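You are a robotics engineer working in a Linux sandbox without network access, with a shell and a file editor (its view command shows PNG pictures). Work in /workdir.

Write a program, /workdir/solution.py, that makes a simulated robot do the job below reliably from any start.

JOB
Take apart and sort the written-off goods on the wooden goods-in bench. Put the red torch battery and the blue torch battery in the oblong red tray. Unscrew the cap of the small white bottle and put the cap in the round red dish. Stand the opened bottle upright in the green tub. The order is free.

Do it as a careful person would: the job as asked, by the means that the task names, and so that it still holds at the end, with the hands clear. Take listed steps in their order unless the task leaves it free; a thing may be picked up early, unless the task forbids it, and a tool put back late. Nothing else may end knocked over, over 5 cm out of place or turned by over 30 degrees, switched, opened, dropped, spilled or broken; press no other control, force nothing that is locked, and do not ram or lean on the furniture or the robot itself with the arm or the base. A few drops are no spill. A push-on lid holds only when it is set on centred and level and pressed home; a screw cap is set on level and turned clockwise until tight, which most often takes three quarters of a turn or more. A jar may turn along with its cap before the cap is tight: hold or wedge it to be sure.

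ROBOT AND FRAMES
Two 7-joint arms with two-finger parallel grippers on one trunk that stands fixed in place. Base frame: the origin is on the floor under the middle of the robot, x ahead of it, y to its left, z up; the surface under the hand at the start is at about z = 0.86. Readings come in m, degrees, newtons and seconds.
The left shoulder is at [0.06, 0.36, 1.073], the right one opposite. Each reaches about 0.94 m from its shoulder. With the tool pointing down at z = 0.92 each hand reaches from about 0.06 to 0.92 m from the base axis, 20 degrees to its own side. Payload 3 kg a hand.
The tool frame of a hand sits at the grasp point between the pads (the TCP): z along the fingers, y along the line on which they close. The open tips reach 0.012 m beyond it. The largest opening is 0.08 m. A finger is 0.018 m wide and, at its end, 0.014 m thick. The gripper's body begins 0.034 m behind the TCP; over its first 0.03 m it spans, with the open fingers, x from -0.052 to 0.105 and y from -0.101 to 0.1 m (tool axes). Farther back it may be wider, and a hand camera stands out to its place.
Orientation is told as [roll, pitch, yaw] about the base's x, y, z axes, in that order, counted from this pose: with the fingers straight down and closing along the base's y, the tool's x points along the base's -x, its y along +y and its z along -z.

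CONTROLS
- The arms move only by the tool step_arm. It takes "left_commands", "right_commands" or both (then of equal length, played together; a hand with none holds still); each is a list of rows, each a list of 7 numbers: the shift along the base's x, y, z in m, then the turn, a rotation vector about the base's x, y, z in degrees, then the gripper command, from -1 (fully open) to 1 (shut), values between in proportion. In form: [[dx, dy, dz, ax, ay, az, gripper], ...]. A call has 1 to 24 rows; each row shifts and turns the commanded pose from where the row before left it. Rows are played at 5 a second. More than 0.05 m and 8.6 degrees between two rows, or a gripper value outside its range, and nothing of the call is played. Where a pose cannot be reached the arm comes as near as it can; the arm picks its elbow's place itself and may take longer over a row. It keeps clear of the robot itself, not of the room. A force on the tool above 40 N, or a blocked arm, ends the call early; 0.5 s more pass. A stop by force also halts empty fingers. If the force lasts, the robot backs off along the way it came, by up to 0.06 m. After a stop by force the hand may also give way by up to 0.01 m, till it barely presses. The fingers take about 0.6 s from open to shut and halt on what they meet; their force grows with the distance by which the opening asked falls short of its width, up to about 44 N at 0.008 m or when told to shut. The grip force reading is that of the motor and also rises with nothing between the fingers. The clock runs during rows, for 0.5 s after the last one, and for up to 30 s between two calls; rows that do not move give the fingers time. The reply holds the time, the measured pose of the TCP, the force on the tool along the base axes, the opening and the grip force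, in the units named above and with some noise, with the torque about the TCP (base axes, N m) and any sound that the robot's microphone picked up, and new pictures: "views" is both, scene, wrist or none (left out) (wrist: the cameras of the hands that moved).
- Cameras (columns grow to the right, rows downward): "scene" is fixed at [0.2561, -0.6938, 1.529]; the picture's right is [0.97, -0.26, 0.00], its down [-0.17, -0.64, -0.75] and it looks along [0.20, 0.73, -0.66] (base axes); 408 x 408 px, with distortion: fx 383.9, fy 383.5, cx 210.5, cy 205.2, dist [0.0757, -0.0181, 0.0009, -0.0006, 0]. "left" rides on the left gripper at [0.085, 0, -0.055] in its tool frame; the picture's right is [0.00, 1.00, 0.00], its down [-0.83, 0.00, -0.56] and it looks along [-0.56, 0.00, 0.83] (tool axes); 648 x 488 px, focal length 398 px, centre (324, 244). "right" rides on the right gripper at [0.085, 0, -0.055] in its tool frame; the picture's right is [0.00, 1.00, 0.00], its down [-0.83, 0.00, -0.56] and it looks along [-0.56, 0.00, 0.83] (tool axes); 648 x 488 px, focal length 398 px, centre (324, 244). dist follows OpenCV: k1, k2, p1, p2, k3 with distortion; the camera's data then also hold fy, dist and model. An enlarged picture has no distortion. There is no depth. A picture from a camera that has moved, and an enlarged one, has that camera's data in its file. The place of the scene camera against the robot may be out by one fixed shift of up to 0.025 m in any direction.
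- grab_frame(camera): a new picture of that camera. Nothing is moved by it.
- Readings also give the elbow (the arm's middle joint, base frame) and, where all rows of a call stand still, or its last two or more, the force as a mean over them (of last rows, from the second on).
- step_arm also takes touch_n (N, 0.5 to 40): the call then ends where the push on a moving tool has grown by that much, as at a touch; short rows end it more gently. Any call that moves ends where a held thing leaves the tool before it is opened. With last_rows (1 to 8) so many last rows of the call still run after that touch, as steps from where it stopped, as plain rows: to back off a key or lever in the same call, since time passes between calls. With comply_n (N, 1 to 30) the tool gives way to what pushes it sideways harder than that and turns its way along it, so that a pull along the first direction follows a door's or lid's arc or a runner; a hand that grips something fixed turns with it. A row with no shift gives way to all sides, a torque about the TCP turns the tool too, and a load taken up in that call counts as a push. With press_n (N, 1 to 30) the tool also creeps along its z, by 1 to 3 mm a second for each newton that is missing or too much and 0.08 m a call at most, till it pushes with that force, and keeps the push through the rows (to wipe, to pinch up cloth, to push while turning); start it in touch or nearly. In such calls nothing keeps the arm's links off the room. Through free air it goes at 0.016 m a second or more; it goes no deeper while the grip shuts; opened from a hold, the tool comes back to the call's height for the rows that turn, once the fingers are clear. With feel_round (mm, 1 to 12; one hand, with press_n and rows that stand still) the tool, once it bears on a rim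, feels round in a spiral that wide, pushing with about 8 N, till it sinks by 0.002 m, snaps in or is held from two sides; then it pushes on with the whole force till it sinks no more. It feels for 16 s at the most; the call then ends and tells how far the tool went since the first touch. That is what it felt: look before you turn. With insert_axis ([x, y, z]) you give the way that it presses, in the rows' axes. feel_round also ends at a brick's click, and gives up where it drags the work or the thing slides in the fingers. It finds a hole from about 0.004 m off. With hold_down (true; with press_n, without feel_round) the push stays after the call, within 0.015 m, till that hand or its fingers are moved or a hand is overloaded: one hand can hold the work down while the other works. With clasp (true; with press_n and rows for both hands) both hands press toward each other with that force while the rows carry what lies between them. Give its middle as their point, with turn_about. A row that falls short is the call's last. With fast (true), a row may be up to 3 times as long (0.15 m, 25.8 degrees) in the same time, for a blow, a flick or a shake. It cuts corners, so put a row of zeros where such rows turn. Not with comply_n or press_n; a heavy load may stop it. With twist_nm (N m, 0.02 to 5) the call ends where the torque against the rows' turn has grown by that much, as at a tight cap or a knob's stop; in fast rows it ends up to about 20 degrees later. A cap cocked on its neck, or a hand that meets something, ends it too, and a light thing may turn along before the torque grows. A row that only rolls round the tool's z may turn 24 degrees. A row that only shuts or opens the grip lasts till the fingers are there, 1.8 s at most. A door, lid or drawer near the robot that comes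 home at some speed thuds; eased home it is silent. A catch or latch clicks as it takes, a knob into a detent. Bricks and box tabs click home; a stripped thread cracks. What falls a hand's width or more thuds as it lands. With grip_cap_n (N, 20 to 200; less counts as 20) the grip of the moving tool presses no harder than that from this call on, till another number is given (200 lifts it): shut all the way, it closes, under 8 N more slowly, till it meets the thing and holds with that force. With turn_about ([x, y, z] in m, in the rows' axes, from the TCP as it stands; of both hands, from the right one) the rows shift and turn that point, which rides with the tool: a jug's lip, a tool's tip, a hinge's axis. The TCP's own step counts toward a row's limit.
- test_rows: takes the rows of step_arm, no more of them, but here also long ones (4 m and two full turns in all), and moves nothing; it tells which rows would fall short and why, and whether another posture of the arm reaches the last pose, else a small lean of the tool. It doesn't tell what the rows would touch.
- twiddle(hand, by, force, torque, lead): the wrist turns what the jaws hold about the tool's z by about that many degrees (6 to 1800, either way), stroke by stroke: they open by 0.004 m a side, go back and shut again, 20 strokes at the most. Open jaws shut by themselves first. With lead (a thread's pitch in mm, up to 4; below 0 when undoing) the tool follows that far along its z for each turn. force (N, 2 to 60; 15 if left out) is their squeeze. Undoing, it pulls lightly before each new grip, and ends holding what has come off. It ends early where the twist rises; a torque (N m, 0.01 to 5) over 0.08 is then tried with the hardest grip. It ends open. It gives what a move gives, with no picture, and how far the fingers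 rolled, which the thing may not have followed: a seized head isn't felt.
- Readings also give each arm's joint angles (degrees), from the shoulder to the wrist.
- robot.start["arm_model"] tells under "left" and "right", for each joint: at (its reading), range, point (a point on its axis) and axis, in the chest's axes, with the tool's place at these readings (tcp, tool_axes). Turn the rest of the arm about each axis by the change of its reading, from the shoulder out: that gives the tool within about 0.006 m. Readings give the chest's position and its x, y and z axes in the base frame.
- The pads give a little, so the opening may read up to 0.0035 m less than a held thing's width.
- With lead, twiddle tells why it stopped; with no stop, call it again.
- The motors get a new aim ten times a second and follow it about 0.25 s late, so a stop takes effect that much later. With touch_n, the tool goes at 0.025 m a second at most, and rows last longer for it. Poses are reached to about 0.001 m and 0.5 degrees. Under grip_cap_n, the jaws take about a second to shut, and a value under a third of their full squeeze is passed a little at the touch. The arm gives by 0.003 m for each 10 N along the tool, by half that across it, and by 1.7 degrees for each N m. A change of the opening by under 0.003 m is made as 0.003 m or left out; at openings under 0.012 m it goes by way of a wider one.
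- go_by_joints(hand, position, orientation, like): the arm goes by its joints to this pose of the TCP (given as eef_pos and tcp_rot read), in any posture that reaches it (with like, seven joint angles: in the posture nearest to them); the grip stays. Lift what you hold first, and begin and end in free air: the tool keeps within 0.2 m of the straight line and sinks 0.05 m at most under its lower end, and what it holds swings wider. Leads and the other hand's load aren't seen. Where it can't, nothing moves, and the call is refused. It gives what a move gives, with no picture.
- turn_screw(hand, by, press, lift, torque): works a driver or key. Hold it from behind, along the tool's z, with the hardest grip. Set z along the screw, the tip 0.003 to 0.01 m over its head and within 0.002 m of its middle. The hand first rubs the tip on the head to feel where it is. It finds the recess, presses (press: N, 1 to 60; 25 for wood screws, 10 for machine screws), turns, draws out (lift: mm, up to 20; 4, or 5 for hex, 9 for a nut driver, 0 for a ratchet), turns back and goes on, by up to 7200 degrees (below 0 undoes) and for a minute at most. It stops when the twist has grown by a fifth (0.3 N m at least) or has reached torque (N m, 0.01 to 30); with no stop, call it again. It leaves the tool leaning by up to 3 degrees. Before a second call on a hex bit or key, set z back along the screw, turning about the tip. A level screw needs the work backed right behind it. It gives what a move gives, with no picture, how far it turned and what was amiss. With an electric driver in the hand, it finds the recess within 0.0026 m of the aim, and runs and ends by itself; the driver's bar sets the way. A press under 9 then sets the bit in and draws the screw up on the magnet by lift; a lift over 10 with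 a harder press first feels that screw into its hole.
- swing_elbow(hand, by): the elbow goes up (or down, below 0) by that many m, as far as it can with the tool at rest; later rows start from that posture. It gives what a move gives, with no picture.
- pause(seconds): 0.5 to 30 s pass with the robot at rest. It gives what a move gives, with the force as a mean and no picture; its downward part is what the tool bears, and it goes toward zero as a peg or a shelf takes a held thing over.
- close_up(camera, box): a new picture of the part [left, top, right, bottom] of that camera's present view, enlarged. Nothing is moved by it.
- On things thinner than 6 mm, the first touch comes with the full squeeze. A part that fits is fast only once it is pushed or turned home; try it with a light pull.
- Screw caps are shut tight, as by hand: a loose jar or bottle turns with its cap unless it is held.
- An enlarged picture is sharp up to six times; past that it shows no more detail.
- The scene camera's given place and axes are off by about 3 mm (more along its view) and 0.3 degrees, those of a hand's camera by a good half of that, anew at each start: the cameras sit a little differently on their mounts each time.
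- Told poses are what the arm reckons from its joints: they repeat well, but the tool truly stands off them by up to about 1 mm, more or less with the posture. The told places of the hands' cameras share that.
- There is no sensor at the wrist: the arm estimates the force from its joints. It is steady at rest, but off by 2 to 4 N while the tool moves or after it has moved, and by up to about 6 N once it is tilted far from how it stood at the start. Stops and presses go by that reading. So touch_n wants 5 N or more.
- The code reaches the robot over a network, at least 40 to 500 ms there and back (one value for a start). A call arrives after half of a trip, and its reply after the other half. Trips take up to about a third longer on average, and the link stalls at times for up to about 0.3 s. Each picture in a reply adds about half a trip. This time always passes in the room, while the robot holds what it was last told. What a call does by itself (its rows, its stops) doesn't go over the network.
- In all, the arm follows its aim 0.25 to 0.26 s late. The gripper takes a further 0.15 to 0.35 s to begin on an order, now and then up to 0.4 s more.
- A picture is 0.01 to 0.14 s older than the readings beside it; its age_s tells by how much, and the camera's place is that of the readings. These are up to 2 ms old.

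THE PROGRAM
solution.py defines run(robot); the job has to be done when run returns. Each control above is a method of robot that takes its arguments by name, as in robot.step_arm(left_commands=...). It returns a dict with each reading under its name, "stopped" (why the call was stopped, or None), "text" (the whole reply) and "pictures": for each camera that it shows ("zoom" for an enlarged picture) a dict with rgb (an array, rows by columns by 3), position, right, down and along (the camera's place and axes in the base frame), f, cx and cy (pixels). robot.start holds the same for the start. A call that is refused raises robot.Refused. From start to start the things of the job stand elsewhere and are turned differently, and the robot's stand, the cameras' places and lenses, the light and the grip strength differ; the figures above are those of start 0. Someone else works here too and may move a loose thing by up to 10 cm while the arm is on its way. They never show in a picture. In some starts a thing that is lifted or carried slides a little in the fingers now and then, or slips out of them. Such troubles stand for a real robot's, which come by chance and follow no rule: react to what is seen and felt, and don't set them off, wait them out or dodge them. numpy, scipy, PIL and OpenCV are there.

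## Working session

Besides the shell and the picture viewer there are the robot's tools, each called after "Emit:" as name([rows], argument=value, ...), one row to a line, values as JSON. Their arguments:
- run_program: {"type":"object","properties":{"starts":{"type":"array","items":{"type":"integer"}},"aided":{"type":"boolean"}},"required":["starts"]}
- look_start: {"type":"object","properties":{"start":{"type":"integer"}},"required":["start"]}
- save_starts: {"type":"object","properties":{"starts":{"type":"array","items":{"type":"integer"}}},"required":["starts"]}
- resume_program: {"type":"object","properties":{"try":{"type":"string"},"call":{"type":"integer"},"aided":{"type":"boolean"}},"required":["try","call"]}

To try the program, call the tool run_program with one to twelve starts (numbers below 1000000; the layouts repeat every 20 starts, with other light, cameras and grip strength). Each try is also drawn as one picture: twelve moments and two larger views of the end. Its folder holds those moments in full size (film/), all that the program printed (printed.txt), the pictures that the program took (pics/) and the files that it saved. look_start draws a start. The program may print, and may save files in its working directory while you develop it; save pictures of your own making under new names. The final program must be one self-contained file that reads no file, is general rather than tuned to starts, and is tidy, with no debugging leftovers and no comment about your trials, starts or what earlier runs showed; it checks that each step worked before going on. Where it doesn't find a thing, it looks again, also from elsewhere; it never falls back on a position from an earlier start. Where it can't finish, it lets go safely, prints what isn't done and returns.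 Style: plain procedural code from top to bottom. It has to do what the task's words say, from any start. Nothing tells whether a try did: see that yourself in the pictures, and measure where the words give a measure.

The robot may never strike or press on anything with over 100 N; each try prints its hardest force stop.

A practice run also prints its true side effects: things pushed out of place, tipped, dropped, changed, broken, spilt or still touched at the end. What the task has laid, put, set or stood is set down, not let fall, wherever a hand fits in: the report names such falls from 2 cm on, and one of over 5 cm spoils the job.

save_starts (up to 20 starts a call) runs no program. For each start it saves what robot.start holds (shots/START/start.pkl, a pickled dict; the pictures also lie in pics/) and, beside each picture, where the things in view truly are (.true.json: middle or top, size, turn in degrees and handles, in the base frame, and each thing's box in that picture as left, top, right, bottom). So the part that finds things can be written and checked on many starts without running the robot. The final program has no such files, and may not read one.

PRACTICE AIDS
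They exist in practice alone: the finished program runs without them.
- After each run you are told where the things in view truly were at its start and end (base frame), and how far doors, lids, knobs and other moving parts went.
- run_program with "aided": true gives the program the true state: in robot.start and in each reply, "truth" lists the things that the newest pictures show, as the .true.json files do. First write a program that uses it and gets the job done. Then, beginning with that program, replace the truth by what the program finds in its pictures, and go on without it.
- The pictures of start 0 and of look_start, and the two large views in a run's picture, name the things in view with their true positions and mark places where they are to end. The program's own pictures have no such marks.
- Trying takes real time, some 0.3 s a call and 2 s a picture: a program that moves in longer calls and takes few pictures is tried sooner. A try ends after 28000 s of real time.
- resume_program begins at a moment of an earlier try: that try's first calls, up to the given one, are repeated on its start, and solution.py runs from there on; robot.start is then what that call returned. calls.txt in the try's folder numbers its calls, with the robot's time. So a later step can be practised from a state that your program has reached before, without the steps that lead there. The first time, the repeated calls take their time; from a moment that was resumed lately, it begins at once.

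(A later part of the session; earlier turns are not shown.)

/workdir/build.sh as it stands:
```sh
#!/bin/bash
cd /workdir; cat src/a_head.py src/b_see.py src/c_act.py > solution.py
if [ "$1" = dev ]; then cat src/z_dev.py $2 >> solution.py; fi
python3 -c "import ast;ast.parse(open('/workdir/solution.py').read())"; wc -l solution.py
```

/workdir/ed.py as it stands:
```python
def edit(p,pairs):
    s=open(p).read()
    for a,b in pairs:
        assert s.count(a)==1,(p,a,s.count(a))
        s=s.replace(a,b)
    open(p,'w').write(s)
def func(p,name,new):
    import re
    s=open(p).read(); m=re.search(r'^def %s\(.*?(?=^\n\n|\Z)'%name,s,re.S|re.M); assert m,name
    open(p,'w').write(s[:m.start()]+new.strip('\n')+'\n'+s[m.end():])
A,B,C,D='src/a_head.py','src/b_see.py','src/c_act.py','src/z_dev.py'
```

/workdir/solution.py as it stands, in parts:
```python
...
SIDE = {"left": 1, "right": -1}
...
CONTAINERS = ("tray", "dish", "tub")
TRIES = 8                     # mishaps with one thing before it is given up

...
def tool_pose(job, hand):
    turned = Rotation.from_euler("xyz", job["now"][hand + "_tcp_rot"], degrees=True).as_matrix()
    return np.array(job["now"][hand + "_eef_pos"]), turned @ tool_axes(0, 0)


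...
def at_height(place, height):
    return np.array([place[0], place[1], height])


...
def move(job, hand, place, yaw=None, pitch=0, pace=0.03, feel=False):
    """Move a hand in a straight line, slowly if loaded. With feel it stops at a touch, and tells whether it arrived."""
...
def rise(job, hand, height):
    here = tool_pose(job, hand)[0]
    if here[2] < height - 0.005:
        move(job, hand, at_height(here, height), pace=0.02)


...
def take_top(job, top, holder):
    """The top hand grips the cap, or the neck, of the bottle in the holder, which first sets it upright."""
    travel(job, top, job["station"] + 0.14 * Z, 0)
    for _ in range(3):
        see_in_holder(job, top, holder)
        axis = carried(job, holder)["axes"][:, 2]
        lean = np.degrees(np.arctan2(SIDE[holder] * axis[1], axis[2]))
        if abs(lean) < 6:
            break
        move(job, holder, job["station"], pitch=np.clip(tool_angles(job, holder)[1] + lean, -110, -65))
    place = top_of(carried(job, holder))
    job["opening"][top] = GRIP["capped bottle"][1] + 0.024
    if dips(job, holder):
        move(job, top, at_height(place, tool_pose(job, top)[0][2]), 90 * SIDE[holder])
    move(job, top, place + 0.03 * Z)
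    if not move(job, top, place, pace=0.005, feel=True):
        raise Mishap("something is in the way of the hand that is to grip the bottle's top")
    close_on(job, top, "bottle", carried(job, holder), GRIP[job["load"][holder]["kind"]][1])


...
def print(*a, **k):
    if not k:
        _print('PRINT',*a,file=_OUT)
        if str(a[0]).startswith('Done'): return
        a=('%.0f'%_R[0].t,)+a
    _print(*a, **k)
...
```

```bash
cd /workdir && cat > /tmp/e.py <<'EOF'
from ed import *
edit(C,[('''        move(job, top, at_height(place, tool_pose(job, top)[0][2]), 90 * SIDE[holder])
''','''        rise(job, top, place[2] + 0.13)
        move(job, top, place + 0.13 * Z, 90 * SIDE[holder])
''')])
edit(A,[("TRIES = 8                     #","TRIES = 12                    #")])
EOF
PYTHONPATH=. python3 /tmp/e.py; ./build.sh; awk 'length>120' solution.py; python3 -m pyflakes solution.py 2>&1 | head; grep -n "_say\|INJECT\|pickle\|open(" solution.py; cp solution.py clean_v5.py; diff clean_v4.py clean_v5.py | grep -c '^[<>]'
```

```text
1181 solution.py
python3.13: No module named pyflakes
103
```

Emit:
run_program(starts=[4000,4021,4042,4063,4084,4105,4126,4147,4168,4189])

```text
start 4000: the program ran to its end; ended at 300 s after 164 calls; force stops 0; side effects: none; picture: runs/040_start4000/film.png
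truly, at the start (base frame, m): torch battery middle [0.37, 0.05, 0.89], turned 180.0 degrees; faulty goods tray top [0.43, 0.25, 0.864], turned -180.0 degrees; torch battery middle [0.49, 0.06, 0.89], turned 180.0 degrees; pill bottle middle [0.47, -0.1, 0.908], turned -180.0 degrees; ball dish top [0.45, -0.3, 0.864], turned 180.0 degrees; food waste tub top [0.62, -0.3, 0.863], turned -180.0 degrees; ball dish middle [0.45, -0.3, 0.878], turned 180.0 degrees; lid middle [0.47, -0.1, 0.95], turned 180.0 degrees; food waste tub middle [0.62, -0.3, 0.89], turned -180.0 degrees; delivery note middle [0.65, 0.04, 0.86], turned -94.0 degrees; faulty goods tray middle [0.43, 0.25, 0.882], turned -180.0 degrees; rubber stamp middle [0.7, -0.15, 0.899], turned -90.0 degrees; empty carton middle [0.7, 0.42, 0.95], turned -87.0 degrees; can press ram middle [0.669, -0.65, 1.091], slid to 0.0 (shut 0.0, open 0.105)
truly, at the end (base frame, m): torch battery middle [0.386, 0.254, 0.894], turned -179.0 degrees; faulty goods tray top [0.43, 0.25, 0.864], turned -180.0 degrees; torch battery middle [0.448, 0.254, 0.894], turned 180.0 degrees; pill bottle middle [0.621, -0.302, 0.912], turned -179.0 degrees; ball dish top [0.45, -0.3, 0.864], turned 180.0 degrees; food waste tub top [0.62, -0.3, 0.863], turned -180.0 degrees; lid middle [0.453, -0.301, 0.873], turned -17.0 degrees; ball dish middle [0.45, -0.3, 0.878], turned 180.0 degrees; faulty goods tray middle [0.43, 0.25, 0.882], turned -180.0 degrees
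truly, parts that move: can press ram slides from 0 (shut) to 105 (open) mm: 0 at the start, 0 to 0 on the way, 0 at the end
Done: the bottle into the tub.
Done: the cap into the dish.
Done: the blue battery into the tray.
Done: the red battery into the tray.

start 4021: the program ran to its end; ended at 481 s after 268 calls; force stops 0; side effects: none; picture: runs/040_start4021/film.png
truly, at the start (base frame, m): torch battery middle [0.37, 0.0, 0.89], turned 180.0 degrees; faulty goods tray top [0.43, 0.2, 0.864], turned -180.0 degrees; torch battery middle [0.49, 0.01, 0.89], turned 180.0 degrees; pill bottle middle [0.47, -0.15, 0.908], turned -180.0 degrees; ball dish top [0.45, -0.35, 0.864], turned 180.0 degrees; food waste tub top [0.62, -0.35, 0.863], turned -180.0 degrees; lid middle [0.47, -0.15, 0.95], turned 180.0 degrees; delivery note middle [0.65, -0.01, 0.86], turned -94.0 degrees; ball dish middle [0.45, -0.35, 0.878], turned 180.0 degrees; faulty goods tray middle [0.43, 0.2, 0.882], turned -180.0 degrees; empty carton middle [0.7, 0.37, 0.95], turned -87.0 degrees; food waste tub middle [0.62, -0.35, 0.89], turned -180.0 degrees; rubber stamp middle [0.7, -0.2, 0.899], turned -90.0 degrees
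truly, at the end (base frame, m): torch battery middle [0.384, 0.199, 0.894], turned -180.0 degrees; faulty goods tray top [0.43, 0.2, 0.864], turned -180.0 degrees; torch battery middle [0.445, 0.199, 0.894], turned -180.0 degrees; pill bottle middle [0.618, -0.35, 0.912], turned -45.0 degrees; ball dish top [0.45, -0.35, 0.864], turned 180.0 degrees; food waste tub top [0.62, -0.35, 0.863], turned 180.0 degrees; lid middle [0.449, -0.349, 0.873], turned -16.0 degrees; ball dish middle [0.45, -0.35, 0.878], turned 180.0 degrees; faulty goods tray middle [0.43, 0.2, 0.882], turned -180.0 degrees
Mishap: the bottle slipped out of the right hand.
Mishap: the bottle slipped out of the left hand.
Mishap: the bottle slipped out of the right hand.
Done: the bottle into the tub.
Done: the cap into the dish.
Done: the blue battery into the tray.
Done: the red battery into the tray.

start 4042: the program ran to its end; ended at 295 s after 164 calls; force stops 0; side effects: none; picture: runs/040_start4042/film.png
truly, at the start (base frame, m): torch battery middle [0.37, 0.05, 0.89], turned 180.0 degrees; faulty goods tray top [0.43, 0.25, 0.864], turned -180.0 degrees; torch battery middle [0.49, 0.06, 0.89], turned 180.0 degrees; pill bottle middle [0.47, -0.1, 0.908], turned -180.0 degrees; ball dish top [0.45, -0.3, 0.864], turned 180.0 degrees; food waste tub top [0.62, -0.3, 0.863], turned -180.0 degrees; lid middle [0.47, -0.1, 0.95], turned 180.0 degrees; faulty goods tray middle [0.43, 0.25, 0.882], turned -180.0 degrees; food waste tub middle [0.62, -0.3, 0.89], turned -180.0 degrees; ball dish middle [0.45, -0.3, 0.878], turned 180.0 degrees; delivery note middle [0.65, 0.04, 0.86], turned -94.0 degrees; rubber stamp middle [0.7, -0.15, 0.899], turned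 -90.0 degrees; empty carton middle [0.7, 0.42, 0.95], turned -87.0 degrees
truly, at the end (base frame, m): torch battery middle [0.387, 0.248, 0.894], turned -179.0 degrees; faulty goods tray top [0.43, 0.25, 0.864], turned -180.0 degrees; torch battery middle [0.445, 0.249, 0.894], turned 180.0 degrees; pill bottle middle [0.618, -0.301, 0.912], turned -180.0 degrees; ball dish top [0.45, -0.3, 0.864], turned -180.0 degrees; food waste tub top [0.62, -0.3, 0.863], turned 180.0 degrees; lid middle [0.449, -0.301, 0.873], turned -1.0 degrees; ball dish middle [0.45, -0.3, 0.878], turned -180.0 degrees; faulty goods tray middle [0.43, 0.25, 0.882], turned -180.0 degrees
Done: the bottle into the tub.
Done: the cap into the dish.
Done: the blue battery into the tray.
Done: the red battery into the tray.

start 4063: the program ran to its end; ended at 302 s after 164 calls; force stops 0; side effects: none; picture: runs/040_start4063/film.png
truly, at the start (base frame, m): torch battery middle [0.37, 0.0, 0.89], turned 180.0 degrees; faulty goods tray top [0.43, 0.2, 0.864], turned 180.0 degrees; torch battery middle [0.49, 0.01, 0.89], turned 180.0 degrees; pill bottle middle [0.47, -0.15, 0.908], turned 180.0 degrees; ball dish top [0.45, -0.35, 0.864], turned 180.0 degrees; food waste tub top [0.62, -0.35, 0.863], turned 180.0 degrees; food waste tub middle [0.62, -0.35, 0.89], turned 180.0 degrees; ball dish middle [0.45, -0.35, 0.878], turned 180.0 degrees; faulty goods tray middle [0.43, 0.2, 0.882], turned 180.0 degrees; lid middle [0.47, -0.15, 0.95], turned 180.0 degrees; delivery note middle [0.65, -0.01, 0.86], turned -94.0 degrees; rubber stamp middle [0.7, -0.2, 0.899], turned -90.0 degrees; empty carton middle [0.7, 0.37, 0.95], turned -87.0 degrees
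truly, at the end (base frame, m): torch battery middle [0.385, 0.201, 0.894], turned -180.0 degrees; faulty goods tray top [0.43, 0.2, 0.864], turned 180.0 degrees; torch battery middle [0.446, 0.2, 0.894], turned -180.0 degrees; pill bottle middle [0.619, -0.351, 0.912], turned 180.0 degrees; ball dish top [0.45, -0.35, 0.864], turned 180.0 degrees; food waste tub top [0.62, -0.35, 0.863], turned 180.0 degrees; lid middle [0.449, -0.351, 0.873], turned -2.0 degrees; ball dish middle [0.45, -0.35, 0.878], turned 180.0 degrees; faulty goods tray middle [0.43, 0.2, 0.882], turned 180.0 degrees
Done: the bottle into the tub.
Done: the cap into the dish.
Done: the blue battery into the tray.
Done: the red battery into the tray.

start 4084: the program ran to its end; ended at 338 s after 164 calls; force stops 0; side effects: none; picture: runs/040_start4084/film.png
truly, at the start (base frame, m): torch battery middle [0.37, 0.1, 0.89], turned 180.0 degrees; faulty goods tray top [0.43, 0.3, 0.864], turned 180.0 degrees; torch battery middle [0.49, 0.11, 0.89], turned 180.0 degrees; pill bottle middle [0.47, -0.05, 0.908], turned 180.0 degrees; ball dish top [0.45, -0.25, 0.864], turned 180.0 degrees; food waste tub top [0.62, -0.25, 0.863], turned 180.0 degrees; faulty goods tray middle [0.43, 0.3, 0.882], turned 180.0 degrees; lid middle [0.47, -0.05, 0.95], turned 180.0 degrees; food waste tub middle [0.62, -0.25, 0.89], turned 180.0 degrees; delivery note middle [0.65, 0.09, 0.86], turned -94.0 degrees; ball dish middle [0.45, -0.25, 0.878], turned 180.0 degrees; rubber stamp middle [0.7, -0.1, 0.899], turned -90.0 degrees; empty carton middle [0.7, 0.47, 0.95], turned -87.0 degrees
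truly, at the end (base frame, m): torch battery middle [0.385, 0.299, 0.894], turned -180.0 degrees; faulty goods tray top [0.43, 0.3, 0.864], turned 180.0 degrees; torch battery middle [0.446, 0.297, 0.894], turned 179.0 degrees; pill bottle middle [0.62, -0.25, 0.912], turned -180.0 degrees; ball dish top [0.45, -0.25, 0.864], turned 180.0 degrees; food waste tub top [0.62, -0.25, 0.863], turned 180.0 degrees; faulty goods tray middle [0.43, 0.3, 0.882], turned 180.0 degrees; can press ram middle [0.669, -0.6, 1.091], slid to 0.0 (shut 0.0, open 0.105); lid middle [0.45, -0.25, 0.873], turned -16.0 degrees; ball dish middle [0.45, -0.25, 0.878], turned 180.0 degrees
truly, parts that move: can press ram slides from 0 (shut) to 105 (open) mm: 0 at the start, 0 to 0 on the way, 0 at the end
Done: the bottle into the tub.
Done: the cap into the dish.
Done: the blue battery into the tray.
Done: the red battery into the tray.

start 4105: the program ran to its end; ended at 350 s after 203 calls; force stops 0; side effects: none; picture: runs/040_start4105/film.png
truly, at the start (base frame, m): torch battery middle [0.42, 0.05, 0.89], turned 180.0 degrees; faulty goods tray top [0.48, 0.25, 0.864], turned -180.0 degrees; torch battery middle [0.54, 0.06, 0.89], turned 180.0 degrees; pill bottle middle [0.52, -0.1, 0.908], turned -180.0 degrees; ball dish top [0.5, -0.3, 0.864], turned 180.0 degrees; food waste tub top [0.67, -0.3, 0.863], turned -180.0 degrees; food waste tub middle [0.67, -0.3, 0.89], turned -180.0 degrees; ball dish middle [0.5, -0.3, 0.878], turned 180.0 degrees; lid middle [0.52, -0.1, 0.95], turned 180.0 degrees; faulty goods tray middle [0.48, 0.25, 0.882], turned -180.0 degrees; rubber stamp middle [0.75, -0.15, 0.899], turned -90.0 degrees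; delivery note middle [0.7, 0.04, 0.86], turned -94.0 degrees; empty carton middle [0.75, 0.42, 0.95], turned -87.0 degrees
truly, at the end (base frame, m): torch battery middle [0.431, 0.251, 0.88], turned -90.0 degrees; faulty goods tray top [0.48, 0.25, 0.864], turned -180.0 degrees; torch battery middle [0.496, 0.251, 0.894], turned 180.0 degrees; pill bottle middle [0.671, -0.302, 0.912], turned -172.0 degrees; ball dish top [0.5, -0.3, 0.864], turned -180.0 degrees; food waste tub top [0.67, -0.3, 0.863], turned 180.0 degrees; lid middle [0.501, -0.301, 0.873], turned -17.0 degrees; ball dish middle [0.5, -0.3, 0.878], turned -180.0 degrees; faulty goods tray middle [0.48, 0.25, 0.882], turned -180.0 degrees
Mishap: the red battery slipped out of the left hand.
Mishap: the red battery slipped out of the left hand.
Done: the bottle into the tub.
Done: the cap into the dish.
Done: the blue battery into the tray.
Done: the red battery into the tray.

start 4126: the program ran to its end; ended at 406 s after 176 calls; force stops 0; side effects: none; picture: runs/040_start4126/film.png
truly, at the start (base frame, m): torch battery middle [0.47, 0.1, 0.89], turned 180.0 degrees; faulty goods tray top [0.53, 0.3, 0.864], turned 180.0 degrees; torch battery middle [0.59, 0.11, 0.89], turned 180.0 degrees; pill bottle middle [0.57, -0.05, 0.908], turned 180.0 degrees; ball dish top [0.55, -0.25, 0.864], turned 180.0 degrees; food waste tub top [0.72, -0.25, 0.863], turned 180.0 degrees; ball dish middle [0.55, -0.25, 0.878], turned 180.0 degrees; lid middle [0.57, -0.05, 0.95], turned 180.0 degrees; faulty goods tray middle [0.53, 0.3, 0.882], turned 180.0 degrees; food waste tub middle [0.72, -0.25, 0.89], turned 180.0 degrees; delivery note middle [0.75, 0.09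, 0.86], turned -94.0 degrees; can press ram middle [0.769, -0.6, 1.091], slid to 0.0 (shut 0.0, open 0.105); rubber stamp middle [0.8, -0.1, 0.899], turned -90.0 degrees
truly, at the end (base frame, m): torch battery middle [0.484, 0.302, 0.894], turned 134.0 degrees; faulty goods tray top [0.53, 0.3, 0.864], turned 180.0 degrees; torch battery middle [0.546, 0.301, 0.894], turned 180.0 degrees; pill bottle middle [0.72, -0.25, 0.912], turned 180.0 degrees; ball dish top [0.55, -0.25, 0.864], turned 180.0 degrees; food waste tub top [0.72, -0.25, 0.863], turned 180.0 degrees; faulty goods tray middle [0.53, 0.3, 0.882], turned 180.0 degrees
truly, parts that move: can press ram slides from 0 (shut) to 105 (open) mm: 0 at the start, 0 to 0 on the way, 0 at the end
Mishap: the red battery is not where it was expected.
Done: the bottle into the tub.
Done: the cap into the dish.
Done: the blue battery into the tray.
Done: the red battery into the tray.

start 4147: the program ran to its end; ended at 314 s after 176 calls; force stops 0; side effects: none; picture: runs/040_start4147/film.png
truly, at the start (base frame, m): torch battery middle [0.47, 0.1, 0.89], turned 180.0 degrees; faulty goods tray top [0.53, 0.3, 0.864], turned 180.0 degrees; torch battery middle [0.59, 0.11, 0.89], turned 180.0 degrees; pill bottle middle [0.57, -0.05, 0.908], turned 180.0 degrees; ball dish top [0.55, -0.25, 0.864], turned 180.0 degrees; food waste tub top [0.72, -0.25, 0.863], turned 180.0 degrees; lid middle [0.57, -0.05, 0.95], turned 180.0 degrees; ball dish middle [0.55, -0.25, 0.878], turned 180.0 degrees; faulty goods tray middle [0.53, 0.3, 0.882], turned 180.0 degrees; food waste tub middle [0.72, -0.25, 0.89], turned 180.0 degrees; rubber stamp middle [0.8, -0.1, 0.899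], turned -90.0 degrees; delivery note middle [0.75, 0.09, 0.86], turned -94.0 degrees
truly, at the end (base frame, m): torch battery middle [0.483, 0.298, 0.894], turned 179.0 degrees; faulty goods tray top [0.53, 0.3, 0.864], turned 180.0 degrees; torch battery middle [0.543, 0.298, 0.894], turned 161.0 degrees; pill bottle middle [0.718, -0.253, 0.912], turned 179.0 degrees; ball dish top [0.55, -0.252, 0.864], turned -180.0 degrees; faulty goods tray middle [0.53, 0.3, 0.882], turned 180.0 degrees
truly, parts that move: can press ram slides from 0 (shut) to 105 (open) mm: 0 at the start, 0 to 0 on the way, 0 at the end; can press lever turns from 0 (shut) to 135 (open) degrees: 0 at the start, 0 to 0 on the way, 0 at the end
Mishap: the blue battery is not where it was expected.
Done: the bottle into the tub.
Done: the cap into the dish.
Done: the blue battery into the tray.
Done: the red battery into the tray.

start 4168: the program ran to its end; ended at 324 s after 184 calls; force stops 0; side effects: none; picture: runs/040_start4168/film.png
truly, at the start (base frame, m): torch battery middle [0.37, 0.05, 0.89], turned 180.0 degrees; faulty goods tray top [0.43, 0.25, 0.864], turned -180.0 degrees; torch battery middle [0.49, 0.06, 0.89], turned 180.0 degrees; pill bottle middle [0.47, -0.1, 0.908], turned -180.0 degrees; ball dish top [0.45, -0.3, 0.864], turned 180.0 degrees; food waste tub top [0.62, -0.3, 0.863], turned -180.0 degrees; ball dish middle [0.45, -0.3, 0.878], turned 180.0 degrees; food waste tub middle [0.62, -0.3, 0.89], turned -180.0 degrees; lid middle [0.47, -0.1, 0.95], turned 180.0 degrees; faulty goods tray middle [0.43, 0.25, 0.882], turned -180.0 degrees; rubber stamp middle [0.7, -0.15, 0.899], turned -90.0 degrees; delivery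 note middle [0.65, 0.04, 0.86], turned -94.0 degrees; empty carton middle [0.7, 0.42, 0.95], turned -87.0 degrees
truly, at the end (base frame, m): torch battery middle [0.383, 0.25, 0.88], turned -90.0 degrees; faulty goods tray top [0.43, 0.25, 0.864], turned -180.0 degrees; torch battery middle [0.445, 0.25, 0.894], turned 180.0 degrees; pill bottle middle [0.618, -0.299, 0.912], turned -176.0 degrees; ball dish top [0.45, -0.3, 0.864], turned 180.0 degrees; food waste tub top [0.62, -0.3, 0.863], turned 180.0 degrees; lid middle [0.449, -0.3, 0.873], turned -1.0 degrees; ball dish middle [0.45, -0.3, 0.878], turned 180.0 degrees; faulty goods tray middle [0.43, 0.25, 0.882], turned -180.0 degrees
Mishap: the red battery slipped out of the left hand.
Done: the bottle into the tub.
Done: the cap into the dish.
Done: the blue battery into the tray.
Done: the red battery into the tray.

start 4189: the program ran to its end; ended at 311 s after 164 calls; force stops 0; side effects: none; picture: runs/040_start4189/film.png
truly, at the start (base frame, m): torch battery middle [0.42, 0.05, 0.89], turned 180.0 degrees; faulty goods tray top [0.48, 0.25, 0.864], turned -180.0 degrees; torch battery middle [0.54, 0.06, 0.89], turned 180.0 degrees; pill bottle middle [0.52, -0.1, 0.908], turned -180.0 degrees; ball dish top [0.5, -0.3, 0.864], turned 180.0 degrees; food waste tub top [0.67, -0.3, 0.863], turned -180.0 degrees; can press ram middle [0.719, -0.65, 1.091], slid to 0.0 (shut 0.0, open 0.105); ball dish middle [0.5, -0.3, 0.878], turned 180.0 degrees; food waste tub middle [0.67, -0.3, 0.89], turned -180.0 degrees; lid middle [0.52, -0.1, 0.95], turned 180.0 degrees; faulty goods tray middle [0.48, 0.25, 0.882], turned -180.0 degrees; delivery note middle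 [0.7, 0.04, 0.86], turned -94.0 degrees; rubber stamp middle [0.75, -0.15, 0.899], turned -90.0 degrees; empty carton middle [0.75, 0.42, 0.95], turned -87.0 degrees
truly, at the end (base frame, m): torch battery middle [0.434, 0.248, 0.894], turned -180.0 degrees; faulty goods tray top [0.48, 0.25, 0.864], turned -180.0 degrees; torch battery middle [0.495, 0.248, 0.894], turned 180.0 degrees; pill bottle middle [0.672, -0.299, 0.912], turned -165.0 degrees; ball dish top [0.5, -0.3, 0.864], turned 180.0 degrees; food waste tub top [0.67, -0.3, 0.863], turned 180.0 degrees; lid middle [0.499, -0.3, 0.873], turned -4.0 degrees; ball dish middle [0.5, -0.3, 0.878], turned 180.0 degrees; faulty goods tray middle [0.48, 0.25, 0.882], turned -180.0 degrees
truly, parts that move: can press ram slides from 0 (shut) to 105 (open) mm: 0 at the start, 0 to 0 on the way, 0 at the end
Done: the bottle into the tub.
Done: the cap into the dish.
Done: the blue battery into the tray.
Done: the red battery into the tray.
```

```bash
cd /workdir && cat > endv.py <<'EOF'
import sys,glob,cv2,numpy as np
rows=[]
for d in sorted(glob.glob(f'runs/{sys.argv[1]}_start*')):
    f=sorted(glob.glob(d+'/pics/*.png'))[-3:]
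    t=np.hstack([cv2.resize(cv2.imread(x)[20:340,184:464],(196,224),interpolation=cv2.INTER_AREA) for x in f])
    cv2.putText(t,d.split('start')[1],(4,16),0,.55,(255,255,255),2); rows.append(t)
rows+= [0*rows[0]]*(len(rows)%2)
cv2.imwrite('v/m.png',np.vstack([np.hstack(rows[i:i+2]) for i in range(0,len(rows),2)]))
EOF
python3 endv.py 040
```

```text
(no output)
```

View /workdir/v/m.png

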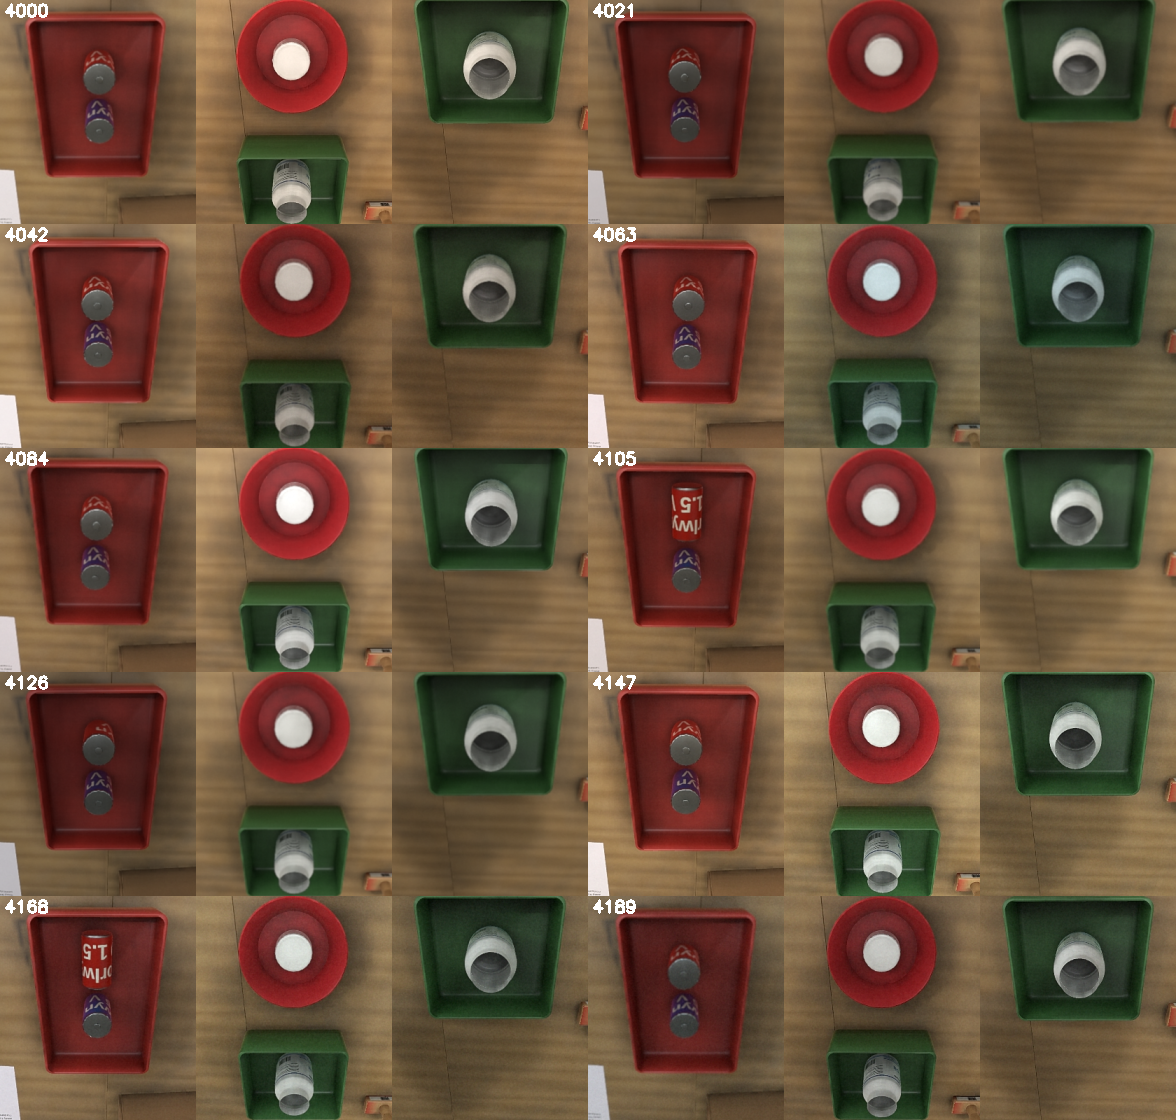

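Emit:
run_program(starts=[5010,5031,5052,5073,5094,5115,5136,5157,5178,5199])

```text
start 5010: the program ran to its end; ended at 569 s after 268 calls; force stops 0; side effects: none; picture: runs/041_start5010/film.png
truly, at the start (base frame, m): torch battery middle [0.37, 0.15, 0.89], turned 180.0 degrees; faulty goods tray top [0.43, 0.35, 0.864], turned -180.0 degrees; torch battery middle [0.49, 0.16, 0.89], turned 180.0 degrees; pill bottle middle [0.47, 0.0, 0.908], turned -180.0 degrees; ball dish top [0.45, -0.2, 0.864], turned 180.0 degrees; food waste tub top [0.62, -0.2, 0.863], turned -180.0 degrees; food waste tub middle [0.62, -0.2, 0.89], turned -180.0 degrees; lid middle [0.47, 0.0, 0.95], turned 180.0 degrees; ball dish middle [0.45, -0.2, 0.878], turned 180.0 degrees; rubber stamp middle [0.7, -0.05, 0.899], turned -90.0 degrees; empty carton middle [0.7, 0.52, 0.95], turned -87.0 degrees; faulty goods tray middle [0.43, 0.35, 0.882], turned -180.0 degrees; delivery note middle [0.65, 0.14, 0.86], turned -94.0 degrees
truly, at the end (base frame, m): torch battery middle [0.385, 0.352, 0.894], turned 180.0 degrees; faulty goods tray top [0.43, 0.35, 0.864], turned -180.0 degrees; torch battery middle [0.445, 0.348, 0.894], turned 180.0 degrees; pill bottle middle [0.622, -0.209, 0.912], turned -75.0 degrees; ball dish top [0.45, -0.2, 0.864], turned 180.0 degrees; food waste tub top [0.62, -0.208, 0.863], turned -180.0 degrees; faulty goods tray middle [0.43, 0.35, 0.882], turned -180.0 degrees; can press ram middle [0.669, -0.55, 1.091], slid to 0.0 (shut 0.0, open 0.105)
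truly, parts that move: can press ram slides from 0 (shut) to 105 (open) mm: 0 at the start, 0 to 0 on the way, 0 at the end
Mishap: the cap slipped out of the right hand.
Mishap: the bottle slipped out of the right hand.
Mishap: the bottle slipped out of the right hand.
Mishap: the bottle slipped out of the left hand.
Done: the bottle into the tub.
Done: the cap into the dish.
Done: the blue battery into the tray.
Done: the red battery into the tray.

start 5031: the program ran to its end; ended at 325 s after 176 calls; force stops 0; side effects: none; picture: runs/041_start5031/film.png
truly, at the start (base frame, m): torch battery middle [0.37, 0.05, 0.89], turned 180.0 degrees; faulty goods tray top [0.43, 0.25, 0.864], turned -180.0 degrees; torch battery middle [0.49, 0.06, 0.89], turned 180.0 degrees; pill bottle middle [0.47, -0.1, 0.908], turned -180.0 degrees; ball dish top [0.45, -0.3, 0.864], turned 180.0 degrees; food waste tub top [0.62, -0.3, 0.863], turned -180.0 degrees; lid middle [0.47, -0.1, 0.95], turned 180.0 degrees; ball dish middle [0.45, -0.3, 0.878], turned 180.0 degrees; food waste tub middle [0.62, -0.3, 0.89], turned -180.0 degrees; faulty goods tray middle [0.43, 0.25, 0.882], turned -180.0 degrees; rubber stamp middle [0.7, -0.15, 0.899], turned -90.0 degrees; delivery note middle [0.65, 0.04, 0.86], turned -94.0 degrees; empty carton middle [0.7, 0.42, 0.95], turned -87.0 degrees
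truly, at the end (base frame, m): torch battery middle [0.385, 0.248, 0.894], turned -180.0 degrees; faulty goods tray top [0.43, 0.25, 0.864], turned -180.0 degrees; torch battery middle [0.444, 0.25, 0.894], turned 177.0 degrees; pill bottle middle [0.618, -0.299, 0.912], turned -179.0 degrees; ball dish top [0.45, -0.3, 0.864], turned 180.0 degrees; food waste tub top [0.62, -0.3, 0.863], turned 180.0 degrees; lid middle [0.446, -0.3, 0.873], turned -29.0 degrees; ball dish middle [0.45, -0.3, 0.878], turned 180.0 degrees; faulty goods tray middle [0.43, 0.25, 0.882], turned -180.0 degrees
Mishap: the blue battery is not where it was expected.
Done: the bottle into the tub.
Done: the cap into the dish.
Done: the blue battery into the tray.
Done: the red battery into the tray.

start 5052: the program ran to its end; ended at 362 s after 183 calls; force stops 0; side effects: none; picture: runs/041_start5052/film.png
truly, at the start (base frame, m): torch battery middle [0.47, 0.2, 0.89], turned 180.0 degrees; faulty goods tray top [0.53, 0.4, 0.864], turned 180.0 degrees; torch battery middle [0.59, 0.21, 0.89], turned 180.0 degrees; pill bottle middle [0.57, 0.05, 0.908], turned 180.0 degrees; ball dish top [0.55, -0.15, 0.864], turned 180.0 degrees; food waste tub top [0.72, -0.15, 0.863], turned 180.0 degrees; lid middle [0.57, 0.05, 0.95], turned 180.0 degrees; ball dish middle [0.55, -0.15, 0.878], turned 180.0 degrees; faulty goods tray middle [0.53, 0.4, 0.882], turned 180.0 degrees; food waste tub middle [0.72, -0.15, 0.89], turned 180.0 degrees; rubber stamp middle [0.8, 0.0, 0.899], turned -90.0 degrees
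truly, at the end (base frame, m): torch battery middle [0.485, 0.398, 0.894], turned -180.0 degrees; faulty goods tray top [0.53, 0.4, 0.864], turned 180.0 degrees; torch battery middle [0.544, 0.397, 0.894], turned -178.0 degrees; pill bottle middle [0.719, -0.151, 0.912], turned -180.0 degrees; ball dish top [0.55, -0.15, 0.864], turned 180.0 degrees; food waste tub top [0.72, -0.15, 0.863], turned 180.0 degrees; faulty goods tray middle [0.53, 0.4, 0.882], turned 180.0 degrees
truly, parts that move: can press ram slides from 0 (shut) to 105 (open) mm: 0 at the start, 0 to 0 on the way, 0 at the end
Mishap: the blue battery is not where it was expected.
Done: the bottle into the tub.
Done: the cap into the dish.
Done: the blue battery into the tray.
Done: the red battery into the tray.

start 5073: the program ran to its end; ended at 321 s after 164 calls; force stops 0; side effects: none; picture: runs/041_start5073/film.png
truly, at the start (base frame, m): torch battery middle [0.37, 0.1, 0.89], turned 180.0 degrees; torch battery middle [0.49, 0.11, 0.89], turned 180.0 degrees; pill bottle middle [0.47, -0.05, 0.908], turned 180.0 degrees; ball dish top [0.45, -0.25, 0.864], turned 180.0 degrees; food waste tub top [0.62, -0.25, 0.863], turned 180.0 degrees; lid middle [0.47, -0.05, 0.95], turned 180.0 degrees; ball dish middle [0.45, -0.25, 0.878], turned 180.0 degrees; food waste tub middle [0.62, -0.25, 0.89], turned 180.0 degrees; empty carton middle [0.7, 0.47, 0.95], turned -87.0 degrees; faulty goods tray middle [0.43, 0.3, 0.882], turned 180.0 degrees; delivery note middle [0.65, 0.09, 0.86], turned -94.0 degrees; rubber stamp middle [0.7, -0.1, 0.899], turned -90.0 degrees
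truly, at the end (base frame, m): torch battery middle [0.385, 0.299, 0.894], turned 180.0 degrees; faulty goods tray top [0.43, 0.3, 0.864], turned 180.0 degrees; torch battery middle [0.447, 0.3, 0.894], turned -180.0 degrees; pill bottle middle [0.618, -0.251, 0.912], turned -178.0 degrees; ball dish top [0.45, -0.25, 0.864], turned 180.0 degrees; food waste tub top [0.62, -0.25, 0.863], turned 180.0 degrees; faulty goods tray middle [0.43, 0.3, 0.882], turned 180.0 degrees; can press ram middle [0.669, -0.6, 1.091], slid to 0.0 (shut 0.0, open 0.105); lid middle [0.448, -0.251, 0.873], turned -18.0 degrees; ball dish middle [0.45, -0.25, 0.878], turned 180.0 degrees
truly, parts that move: can press ram slides from 0 (shut) to 105 (open) mm: 0 at the start, 0 to 0 on the way, 0 at the end
Done: the bottle into the tub.
Done: the cap into the dish.
Done: the blue battery into the tray.
Done: the red battery into the tray.

start 5094: the program ran to its end; ended at 351 s after 184 calls; force stops 0; side effects: none; picture: runs/041_start5094/film.png
truly, at the start (base frame, m): torch battery middle [0.47, 0.15, 0.89], turned 180.0 degrees; faulty goods tray top [0.53, 0.35, 0.864], turned -180.0 degrees; torch battery middle [0.59, 0.16, 0.89], turned 180.0 degrees; pill bottle middle [0.57, 0.0, 0.908], turned -180.0 degrees; ball dish top [0.55, -0.2, 0.864], turned 180.0 degrees; food waste tub top [0.72, -0.2, 0.863], turned -180.0 degrees; faulty goods tray middle [0.53, 0.35, 0.882], turned -180.0 degrees; empty carton middle [0.8, 0.52, 0.95], turned -87.0 degrees; food waste tub middle [0.72, -0.2, 0.89], turned -180.0 degrees; can press ram middle [0.769, -0.55, 1.091], slid to 0.0 (shut 0.0, open 0.105); ball dish middle [0.55, -0.2,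 0.878], turned 180.0 degrees; delivery note middle [0.75, 0.14, 0.86], turned -94.0 degrees; lid middle [0.57, 0.0, 0.95], turned 180.0 degrees; rubber stamp middle [0.8, -0.05, 0.899], turned -90.0 degrees
truly, at the end (base frame, m): torch battery middle [0.486, 0.35, 0.894], turned 179.0 degrees; faulty goods tray top [0.53, 0.35, 0.864], turned 180.0 degrees; torch battery middle [0.547, 0.349, 0.894], turned -124.0 degrees; pill bottle middle [0.72, -0.201, 0.912], turned -179.0 degrees; ball dish top [0.55, -0.2, 0.864], turned 180.0 degrees; faulty goods tray middle [0.53, 0.35, 0.882], turned 180.0 degrees
truly, parts that move: can press ram slides from 0 (shut) to 105 (open) mm: 0 at the start, 0 to 0 on the way, 0 at the end
Mishap: the blue battery is not where it was expected.
Done: the bottle into the tub.
Done: the cap into the dish.
Done: the blue battery into the tray.
Done: the red battery into the tray.

start 5115: the program ran to its end; ended at 350 s after 164 calls; force stops 0; side effects: none; picture: runs/041_start5115/film.png
truly, at the start (base frame, m): torch battery middle [0.37, 0.05, 0.89], turned 180.0 degrees; faulty goods tray top [0.43, 0.25, 0.864], turned -180.0 degrees; torch battery middle [0.49, 0.06, 0.89], turned 180.0 degrees; pill bottle middle [0.47, -0.1, 0.908], turned -180.0 degrees; ball dish top [0.45, -0.3, 0.864], turned 180.0 degrees; food waste tub top [0.62, -0.3, 0.863], turned -180.0 degrees; delivery note middle [0.65, 0.04, 0.86], turned -94.0 degrees; lid middle [0.47, -0.1, 0.95], turned 180.0 degrees; food waste tub middle [0.62, -0.3, 0.89], turned -180.0 degrees; ball dish middle [0.45, -0.3, 0.878], turned 180.0 degrees; empty carton middle [0.7, 0.42, 0.95], turned -87.0 degrees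; rubber stamp middle [0.7, -0.15, 0.899], turned -90.0 degrees; faulty goods tray middle [0.43, 0.25, 0.882], turned -180.0 degrees
truly, at the end (base frame, m): torch battery middle [0.385, 0.251, 0.894], turned 180.0 degrees; faulty goods tray top [0.43, 0.25, 0.864], turned -180.0 degrees; torch battery middle [0.445, 0.252, 0.894], turned 179.0 degrees; pill bottle middle [0.618, -0.299, 0.912], turned -179.0 degrees; ball dish top [0.45, -0.3, 0.864], turned 180.0 degrees; food waste tub top [0.62, -0.3, 0.863], turned 180.0 degrees; lid middle [0.447, -0.299, 0.873], turned -9.0 degrees; ball dish middle [0.45, -0.3, 0.878], turned 180.0 degrees; faulty goods tray middle [0.43, 0.25, 0.882], turned -180.0 degrees
Done: the bottle into the tub.
Done: the cap into the dish.
Done: the blue battery into the tray.
Done: the red battery into the tray.

start 5136: the program ran to its end; ended at 376 s after 176 calls; force stops 0; side effects: none; picture: runs/041_start5136/film.png
truly, at the start (base frame, m): torch battery middle [0.37, 0.1, 0.89], turned 180.0 degrees; faulty goods tray top [0.43, 0.3, 0.864], turned 180.0 degrees; torch battery middle [0.49, 0.11, 0.89], turned 180.0 degrees; pill bottle middle [0.47, -0.05, 0.908], turned 180.0 degrees; ball dish top [0.45, -0.25, 0.864], turned 180.0 degrees; food waste tub top [0.62, -0.25, 0.863], turned 180.0 degrees; faulty goods tray middle [0.43, 0.3, 0.882], turned 180.0 degrees; lid middle [0.47, -0.05, 0.95], turned 180.0 degrees; food waste tub middle [0.62, -0.25, 0.89], turned 180.0 degrees; delivery note middle [0.65, 0.09, 0.86], turned -94.0 degrees; ball dish middle [0.45, -0.25, 0.878], turned 180.0 degrees; rubber stamp middle [0.7, -0.1, 0.899], turned -90.0 degrees; empty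 carton middle [0.7, 0.47, 0.95], turned -87.0 degrees
truly, at the end (base frame, m): torch battery middle [0.383, 0.297, 0.894], turned -173.0 degrees; faulty goods tray top [0.43, 0.3, 0.864], turned 180.0 degrees; torch battery middle [0.442, 0.298, 0.894], turned 180.0 degrees; pill bottle middle [0.619, -0.25, 0.912], turned -178.0 degrees; ball dish top [0.45, -0.25, 0.864], turned 180.0 degrees; food waste tub top [0.62, -0.25, 0.863], turned 180.0 degrees; faulty goods tray middle [0.43, 0.3, 0.882], turned 180.0 degrees; can press ram middle [0.669, -0.6, 1.091], slid to 0.0 (shut 0.0, open 0.105); lid middle [0.451, -0.251, 0.873], turned -8.0 degrees; ball dish middle [0.45, -0.25, 0.878], turned 180.0 degrees
truly, parts that move: can press ram slides from 0 (shut) to 105 (open) mm: 0 at the start, 0 to 0 on the way, 0 at the end
Mishap: the red battery is not where it was expected.
Done: the bottle into the tub.
Done: the cap into the dish.
Done: the blue battery into the tray.
Done: the red battery into the tray.

start 5157: the program ran to its end; ended at 330 s after 172 calls; force stops 0; side effects: none; picture: runs/041_start5157/film.png
truly, at the start (base frame, m): torch battery middle [0.37, 0.15, 0.89], turned 180.0 degrees; faulty goods tray top [0.43, 0.35, 0.864], turned 180.0 degrees; torch battery middle [0.49, 0.16, 0.89], turned 180.0 degrees; pill bottle middle [0.47, 0.0, 0.908], turned 180.0 degrees; ball dish top [0.45, -0.2, 0.864], turned 180.0 degrees; food waste tub top [0.62, -0.2, 0.863], turned 180.0 degrees; food waste tub middle [0.62, -0.2, 0.89], turned 180.0 degrees; rubber stamp middle [0.7, -0.05, 0.899], turned -90.0 degrees; ball dish middle [0.45, -0.2, 0.878], turned 180.0 degrees; lid middle [0.47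, 0.0, 0.95], turned 180.0 degrees; can press ram middle [0.669, -0.55, 1.091], slid to 0.0 (shut 0.0, open 0.105); delivery note middle [0.65, 0.14, 0.86], turned -94.0 degrees; empty carton middle [0.7, 0.52, 0.95], turned -87.0 degrees; faulty goods tray middle [0.43, 0.35, 0.882], turned 180.0 degrees
truly, at the end (base frame, m): torch battery middle [0.387, 0.35, 0.894], turned 180.0 degrees; faulty goods tray top [0.43, 0.35, 0.864], turned 180.0 degrees; torch battery middle [0.447, 0.348, 0.894], turned 180.0 degrees; pill bottle middle [0.616, -0.201, 0.912], turned -171.0 degrees; ball dish top [0.45, -0.2, 0.864], turned 180.0 degrees; food waste tub top [0.62, -0.2, 0.863], turned 180.0 degrees; faulty goods tray middle [0.43, 0.35, 0.882], turned 180.0 degrees; can press ram middle [0.669, -0.55, 1.091], slid to 0.0 (shut 0.0, open 0.105); lid middle [0.447, -0.201, 0.873], turned -17.0 degrees
truly, parts that move: can press ram slides from 0 (shut) to 105 (open) mm: 0 at the start, 0 to 0 on the way, 0 at the end
Done: the bottle into the tub.
Done: the cap into the dish.
Done: the blue battery into the tray.
Done: the red battery into the tray.

start 5178: the program ran to its end; ended at 406 s after 194 calls; force stops 0; side effects: none; picture: runs/041_start5178/film.png
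truly, at the start (base frame, m): torch battery middle [0.47, 0.15, 0.89], turned 180.0 degrees; faulty goods tray top [0.53, 0.35, 0.864], turned 180.0 degrees; torch battery middle [0.59, 0.16, 0.89], turned 180.0 degrees; pill bottle middle [0.57, 0.0, 0.908], turned 180.0 degrees; ball dish top [0.55, -0.2, 0.864], turned 180.0 degrees; food waste tub top [0.72, -0.2, 0.863], turned 180.0 degrees; lid middle [0.57, 0.0, 0.95], turned 180.0 degrees; ball dish middle [0.55, -0.2, 0.878], turned 180.0 degrees; food waste tub middle [0.72, -0.2, 0.89], turned 180.0 degrees; faulty goods tray middle [0.53, 0.35, 0.882], turned 180.0 degrees; rubber stamp middle [0.8, -0.05, 0.899], turned -90.0 degrees; delivery note middle [0.75, 0.14, 0.86], turned -94.0 degrees
truly, at the end (base frame, m): torch battery middle [0.483, 0.348, 0.894], turned 180.0 degrees; faulty goods tray top [0.53, 0.35, 0.864], turned 180.0 degrees; torch battery middle [0.544, 0.35, 0.894], turned 180.0 degrees; pill bottle middle [0.717, -0.197, 0.912], turned 165.0 degrees; ball dish top [0.55, -0.201, 0.864], turned 180.0 degrees; food waste tub top [0.72, -0.2, 0.863], turned 180.0 degrees; faulty goods tray middle [0.53, 0.35, 0.882], turned 180.0 degrees
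Mishap: the bottle slipped out of the right hand.
Done: the bottle into the tub.
Done: the cap into the dish.
Done: the blue battery into the tray.
Done: the red battery into the tray.

start 5199: the program ran to its end; ended at 346 s after 164 calls; force stops 0; side effects: none; picture: runs/041_start5199/film.png
truly, at the start (base frame, m): torch battery middle [0.47, 0.1, 0.89], turned 180.0 degrees; faulty goods tray top [0.53, 0.3, 0.864], turned 180.0 degrees; torch battery middle [0.59, 0.11, 0.89], turned 180.0 degrees; pill bottle middle [0.57, -0.05, 0.908], turned 180.0 degrees; ball dish top [0.55, -0.25, 0.864], turned 180.0 degrees; food waste tub top [0.72, -0.25, 0.863], turned 180.0 degrees; faulty goods tray middle [0.53, 0.3, 0.882], turned 180.0 degrees; lid middle [0.57, -0.05, 0.95], turned 180.0 degrees; ball dish middle [0.55, -0.25, 0.878], turned 180.0 degrees; delivery note middle [0.75, 0.09, 0.86], turned -94.0 degrees; food waste tub middle [0.72, -0.25, 0.89], turned 180.0 degrees; empty carton middle [0.8, 0.47, 0.95], turned -87.0 degrees; rubber stamp middle [0.8, -0.1, 0.899], turned -90.0 degrees
truly, at the end (base frame, m): torch battery middle [0.484, 0.299, 0.894], turned 180.0 degrees; faulty goods tray top [0.53, 0.3, 0.864], turned 180.0 degrees; torch battery middle [0.544, 0.301, 0.894], turned 180.0 degrees; pill bottle middle [0.705, -0.252, 0.912], turned 179.0 degrees; ball dish top [0.55, -0.25, 0.864], turned 180.0 degrees; faulty goods tray middle [0.53, 0.3, 0.882], turned 180.0 degrees
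Done: the bottle into the tub.
Done: the cap into the dish.
Done: the blue battery into the tray.
Done: the red battery into the tray.
```

```bash
cd /workdir && python3 endv.py 041; cmp solution.py clean_v5.py && cmp solution.py runs/041_start5199/solution.py && echo same; grep -n "#" solution.py | cut -c1-130 | head -40; python3 - <<'EOF'
import ast,re
s=open('solution.py').read(); t=ast.parse(s)
names=[n.name for n in t.body if isinstance(n,(ast.FunctionDef,ast.ClassDef))]+[x.id for n in t.body if isinstance(n,ast.Assign) for tg in n.targets for x in ast.walk(tg) if isinstance(x,ast.Name)]
print('unused:',[n for n in names if len(re.findall(r'\b'+n+r'\b',s))<2])
print([ast.unparse(n) for n in t.body if isinstance(n,(ast.Import,ast.ImportFrom))], 'truth' in s)
EOF
```

```text
same
17:TRIES = 12                    # mishaps with one thing before it is given up
20:FLOOR = 0.004                 # thickness of a container's floor
21:CLEAR = BENCH + 0.12          # what travels above this height passes over the things of the job
22:LOW = BENCH + 0.08            # and above this one over all of them but the bottle
23:HOVER = BENCH + 0.21          # height from which a hand comes down on a thing
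24:HOLD_LEVEL = BENCH + 0.195    # height of the holder, at which its camera passes over a battery
25:WIDE = 0.08                   # largest opening of the fingers
26:TIPS = 0.012                  # how far the fingertips reach beyond the grasp point
27:REACH = 0.74                  # from a shoulder, seen from above, with the fingers down
28:ACROSS = 0.17                 # how far a hand reaches beyond the robot's middle
29:TOUCH = 7                     # force in newtons that counts as a touch
30:SQUEEZE = 25                  # grip force in newtons
31:FULL_FORCE = 200              # grip force that keeps the bottle from turning with its cap
33:# Heights over a standing thing's foot at which it is gripped from above, and its width there.
36:GRIP_ACROSS = {"red battery": 0.033, "blue battery": 0.033, "cap": 0.044, "bottle": 0.05}    # widths of lying things
37:GRIP_ALONG = {"red battery": 0.06, "blue battery": 0.06, "cap": 0.017}                      # and their lengths
38:BODY_GRIP = 0.024             # height over the bottle's foot at which the holder grips it
40:# Places from which the hands look over the bench: x, y toward the hand's own side, z and pitch.
43:UNSEEN = 0.4                  # match of what a picture does not show
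44:GLIMPSED = 0.3                # least match for a thing on which a hand is coming down
45:STILL_THERE = 0.5             # least match for a thing at the place where it is expected
46:FOUND = 0.58                  # least match for a thing anywhere else
47:SURE = 0.7                    # match at which the search for a thing ends
48:STICK = 3.0                   # gain in match for each metre that it takes to shift a fitted shape
50:AROUND = np.arange(0, 360, 5)    # directions in which an outline is tested
59:# ---------------------------------------------------------------- shapes
131:# ---------------------------------------------------------------- pictures
406:# ---------------------------------------------------------------- moving the hands
569:# ---------------------------------------------------------------- looking
699:# ---------------------------------------------------------------- picking up and setting down
957:# ---------------------------------------------------------------- opening the bottle
1049:# ---------------------------------------------------------------- the job
unused: ['run']
['import cv2', 'import numpy as np', 'from scipy.spatial import KDTree', 'from scipy.spatial.transform import Rotation'] False
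```

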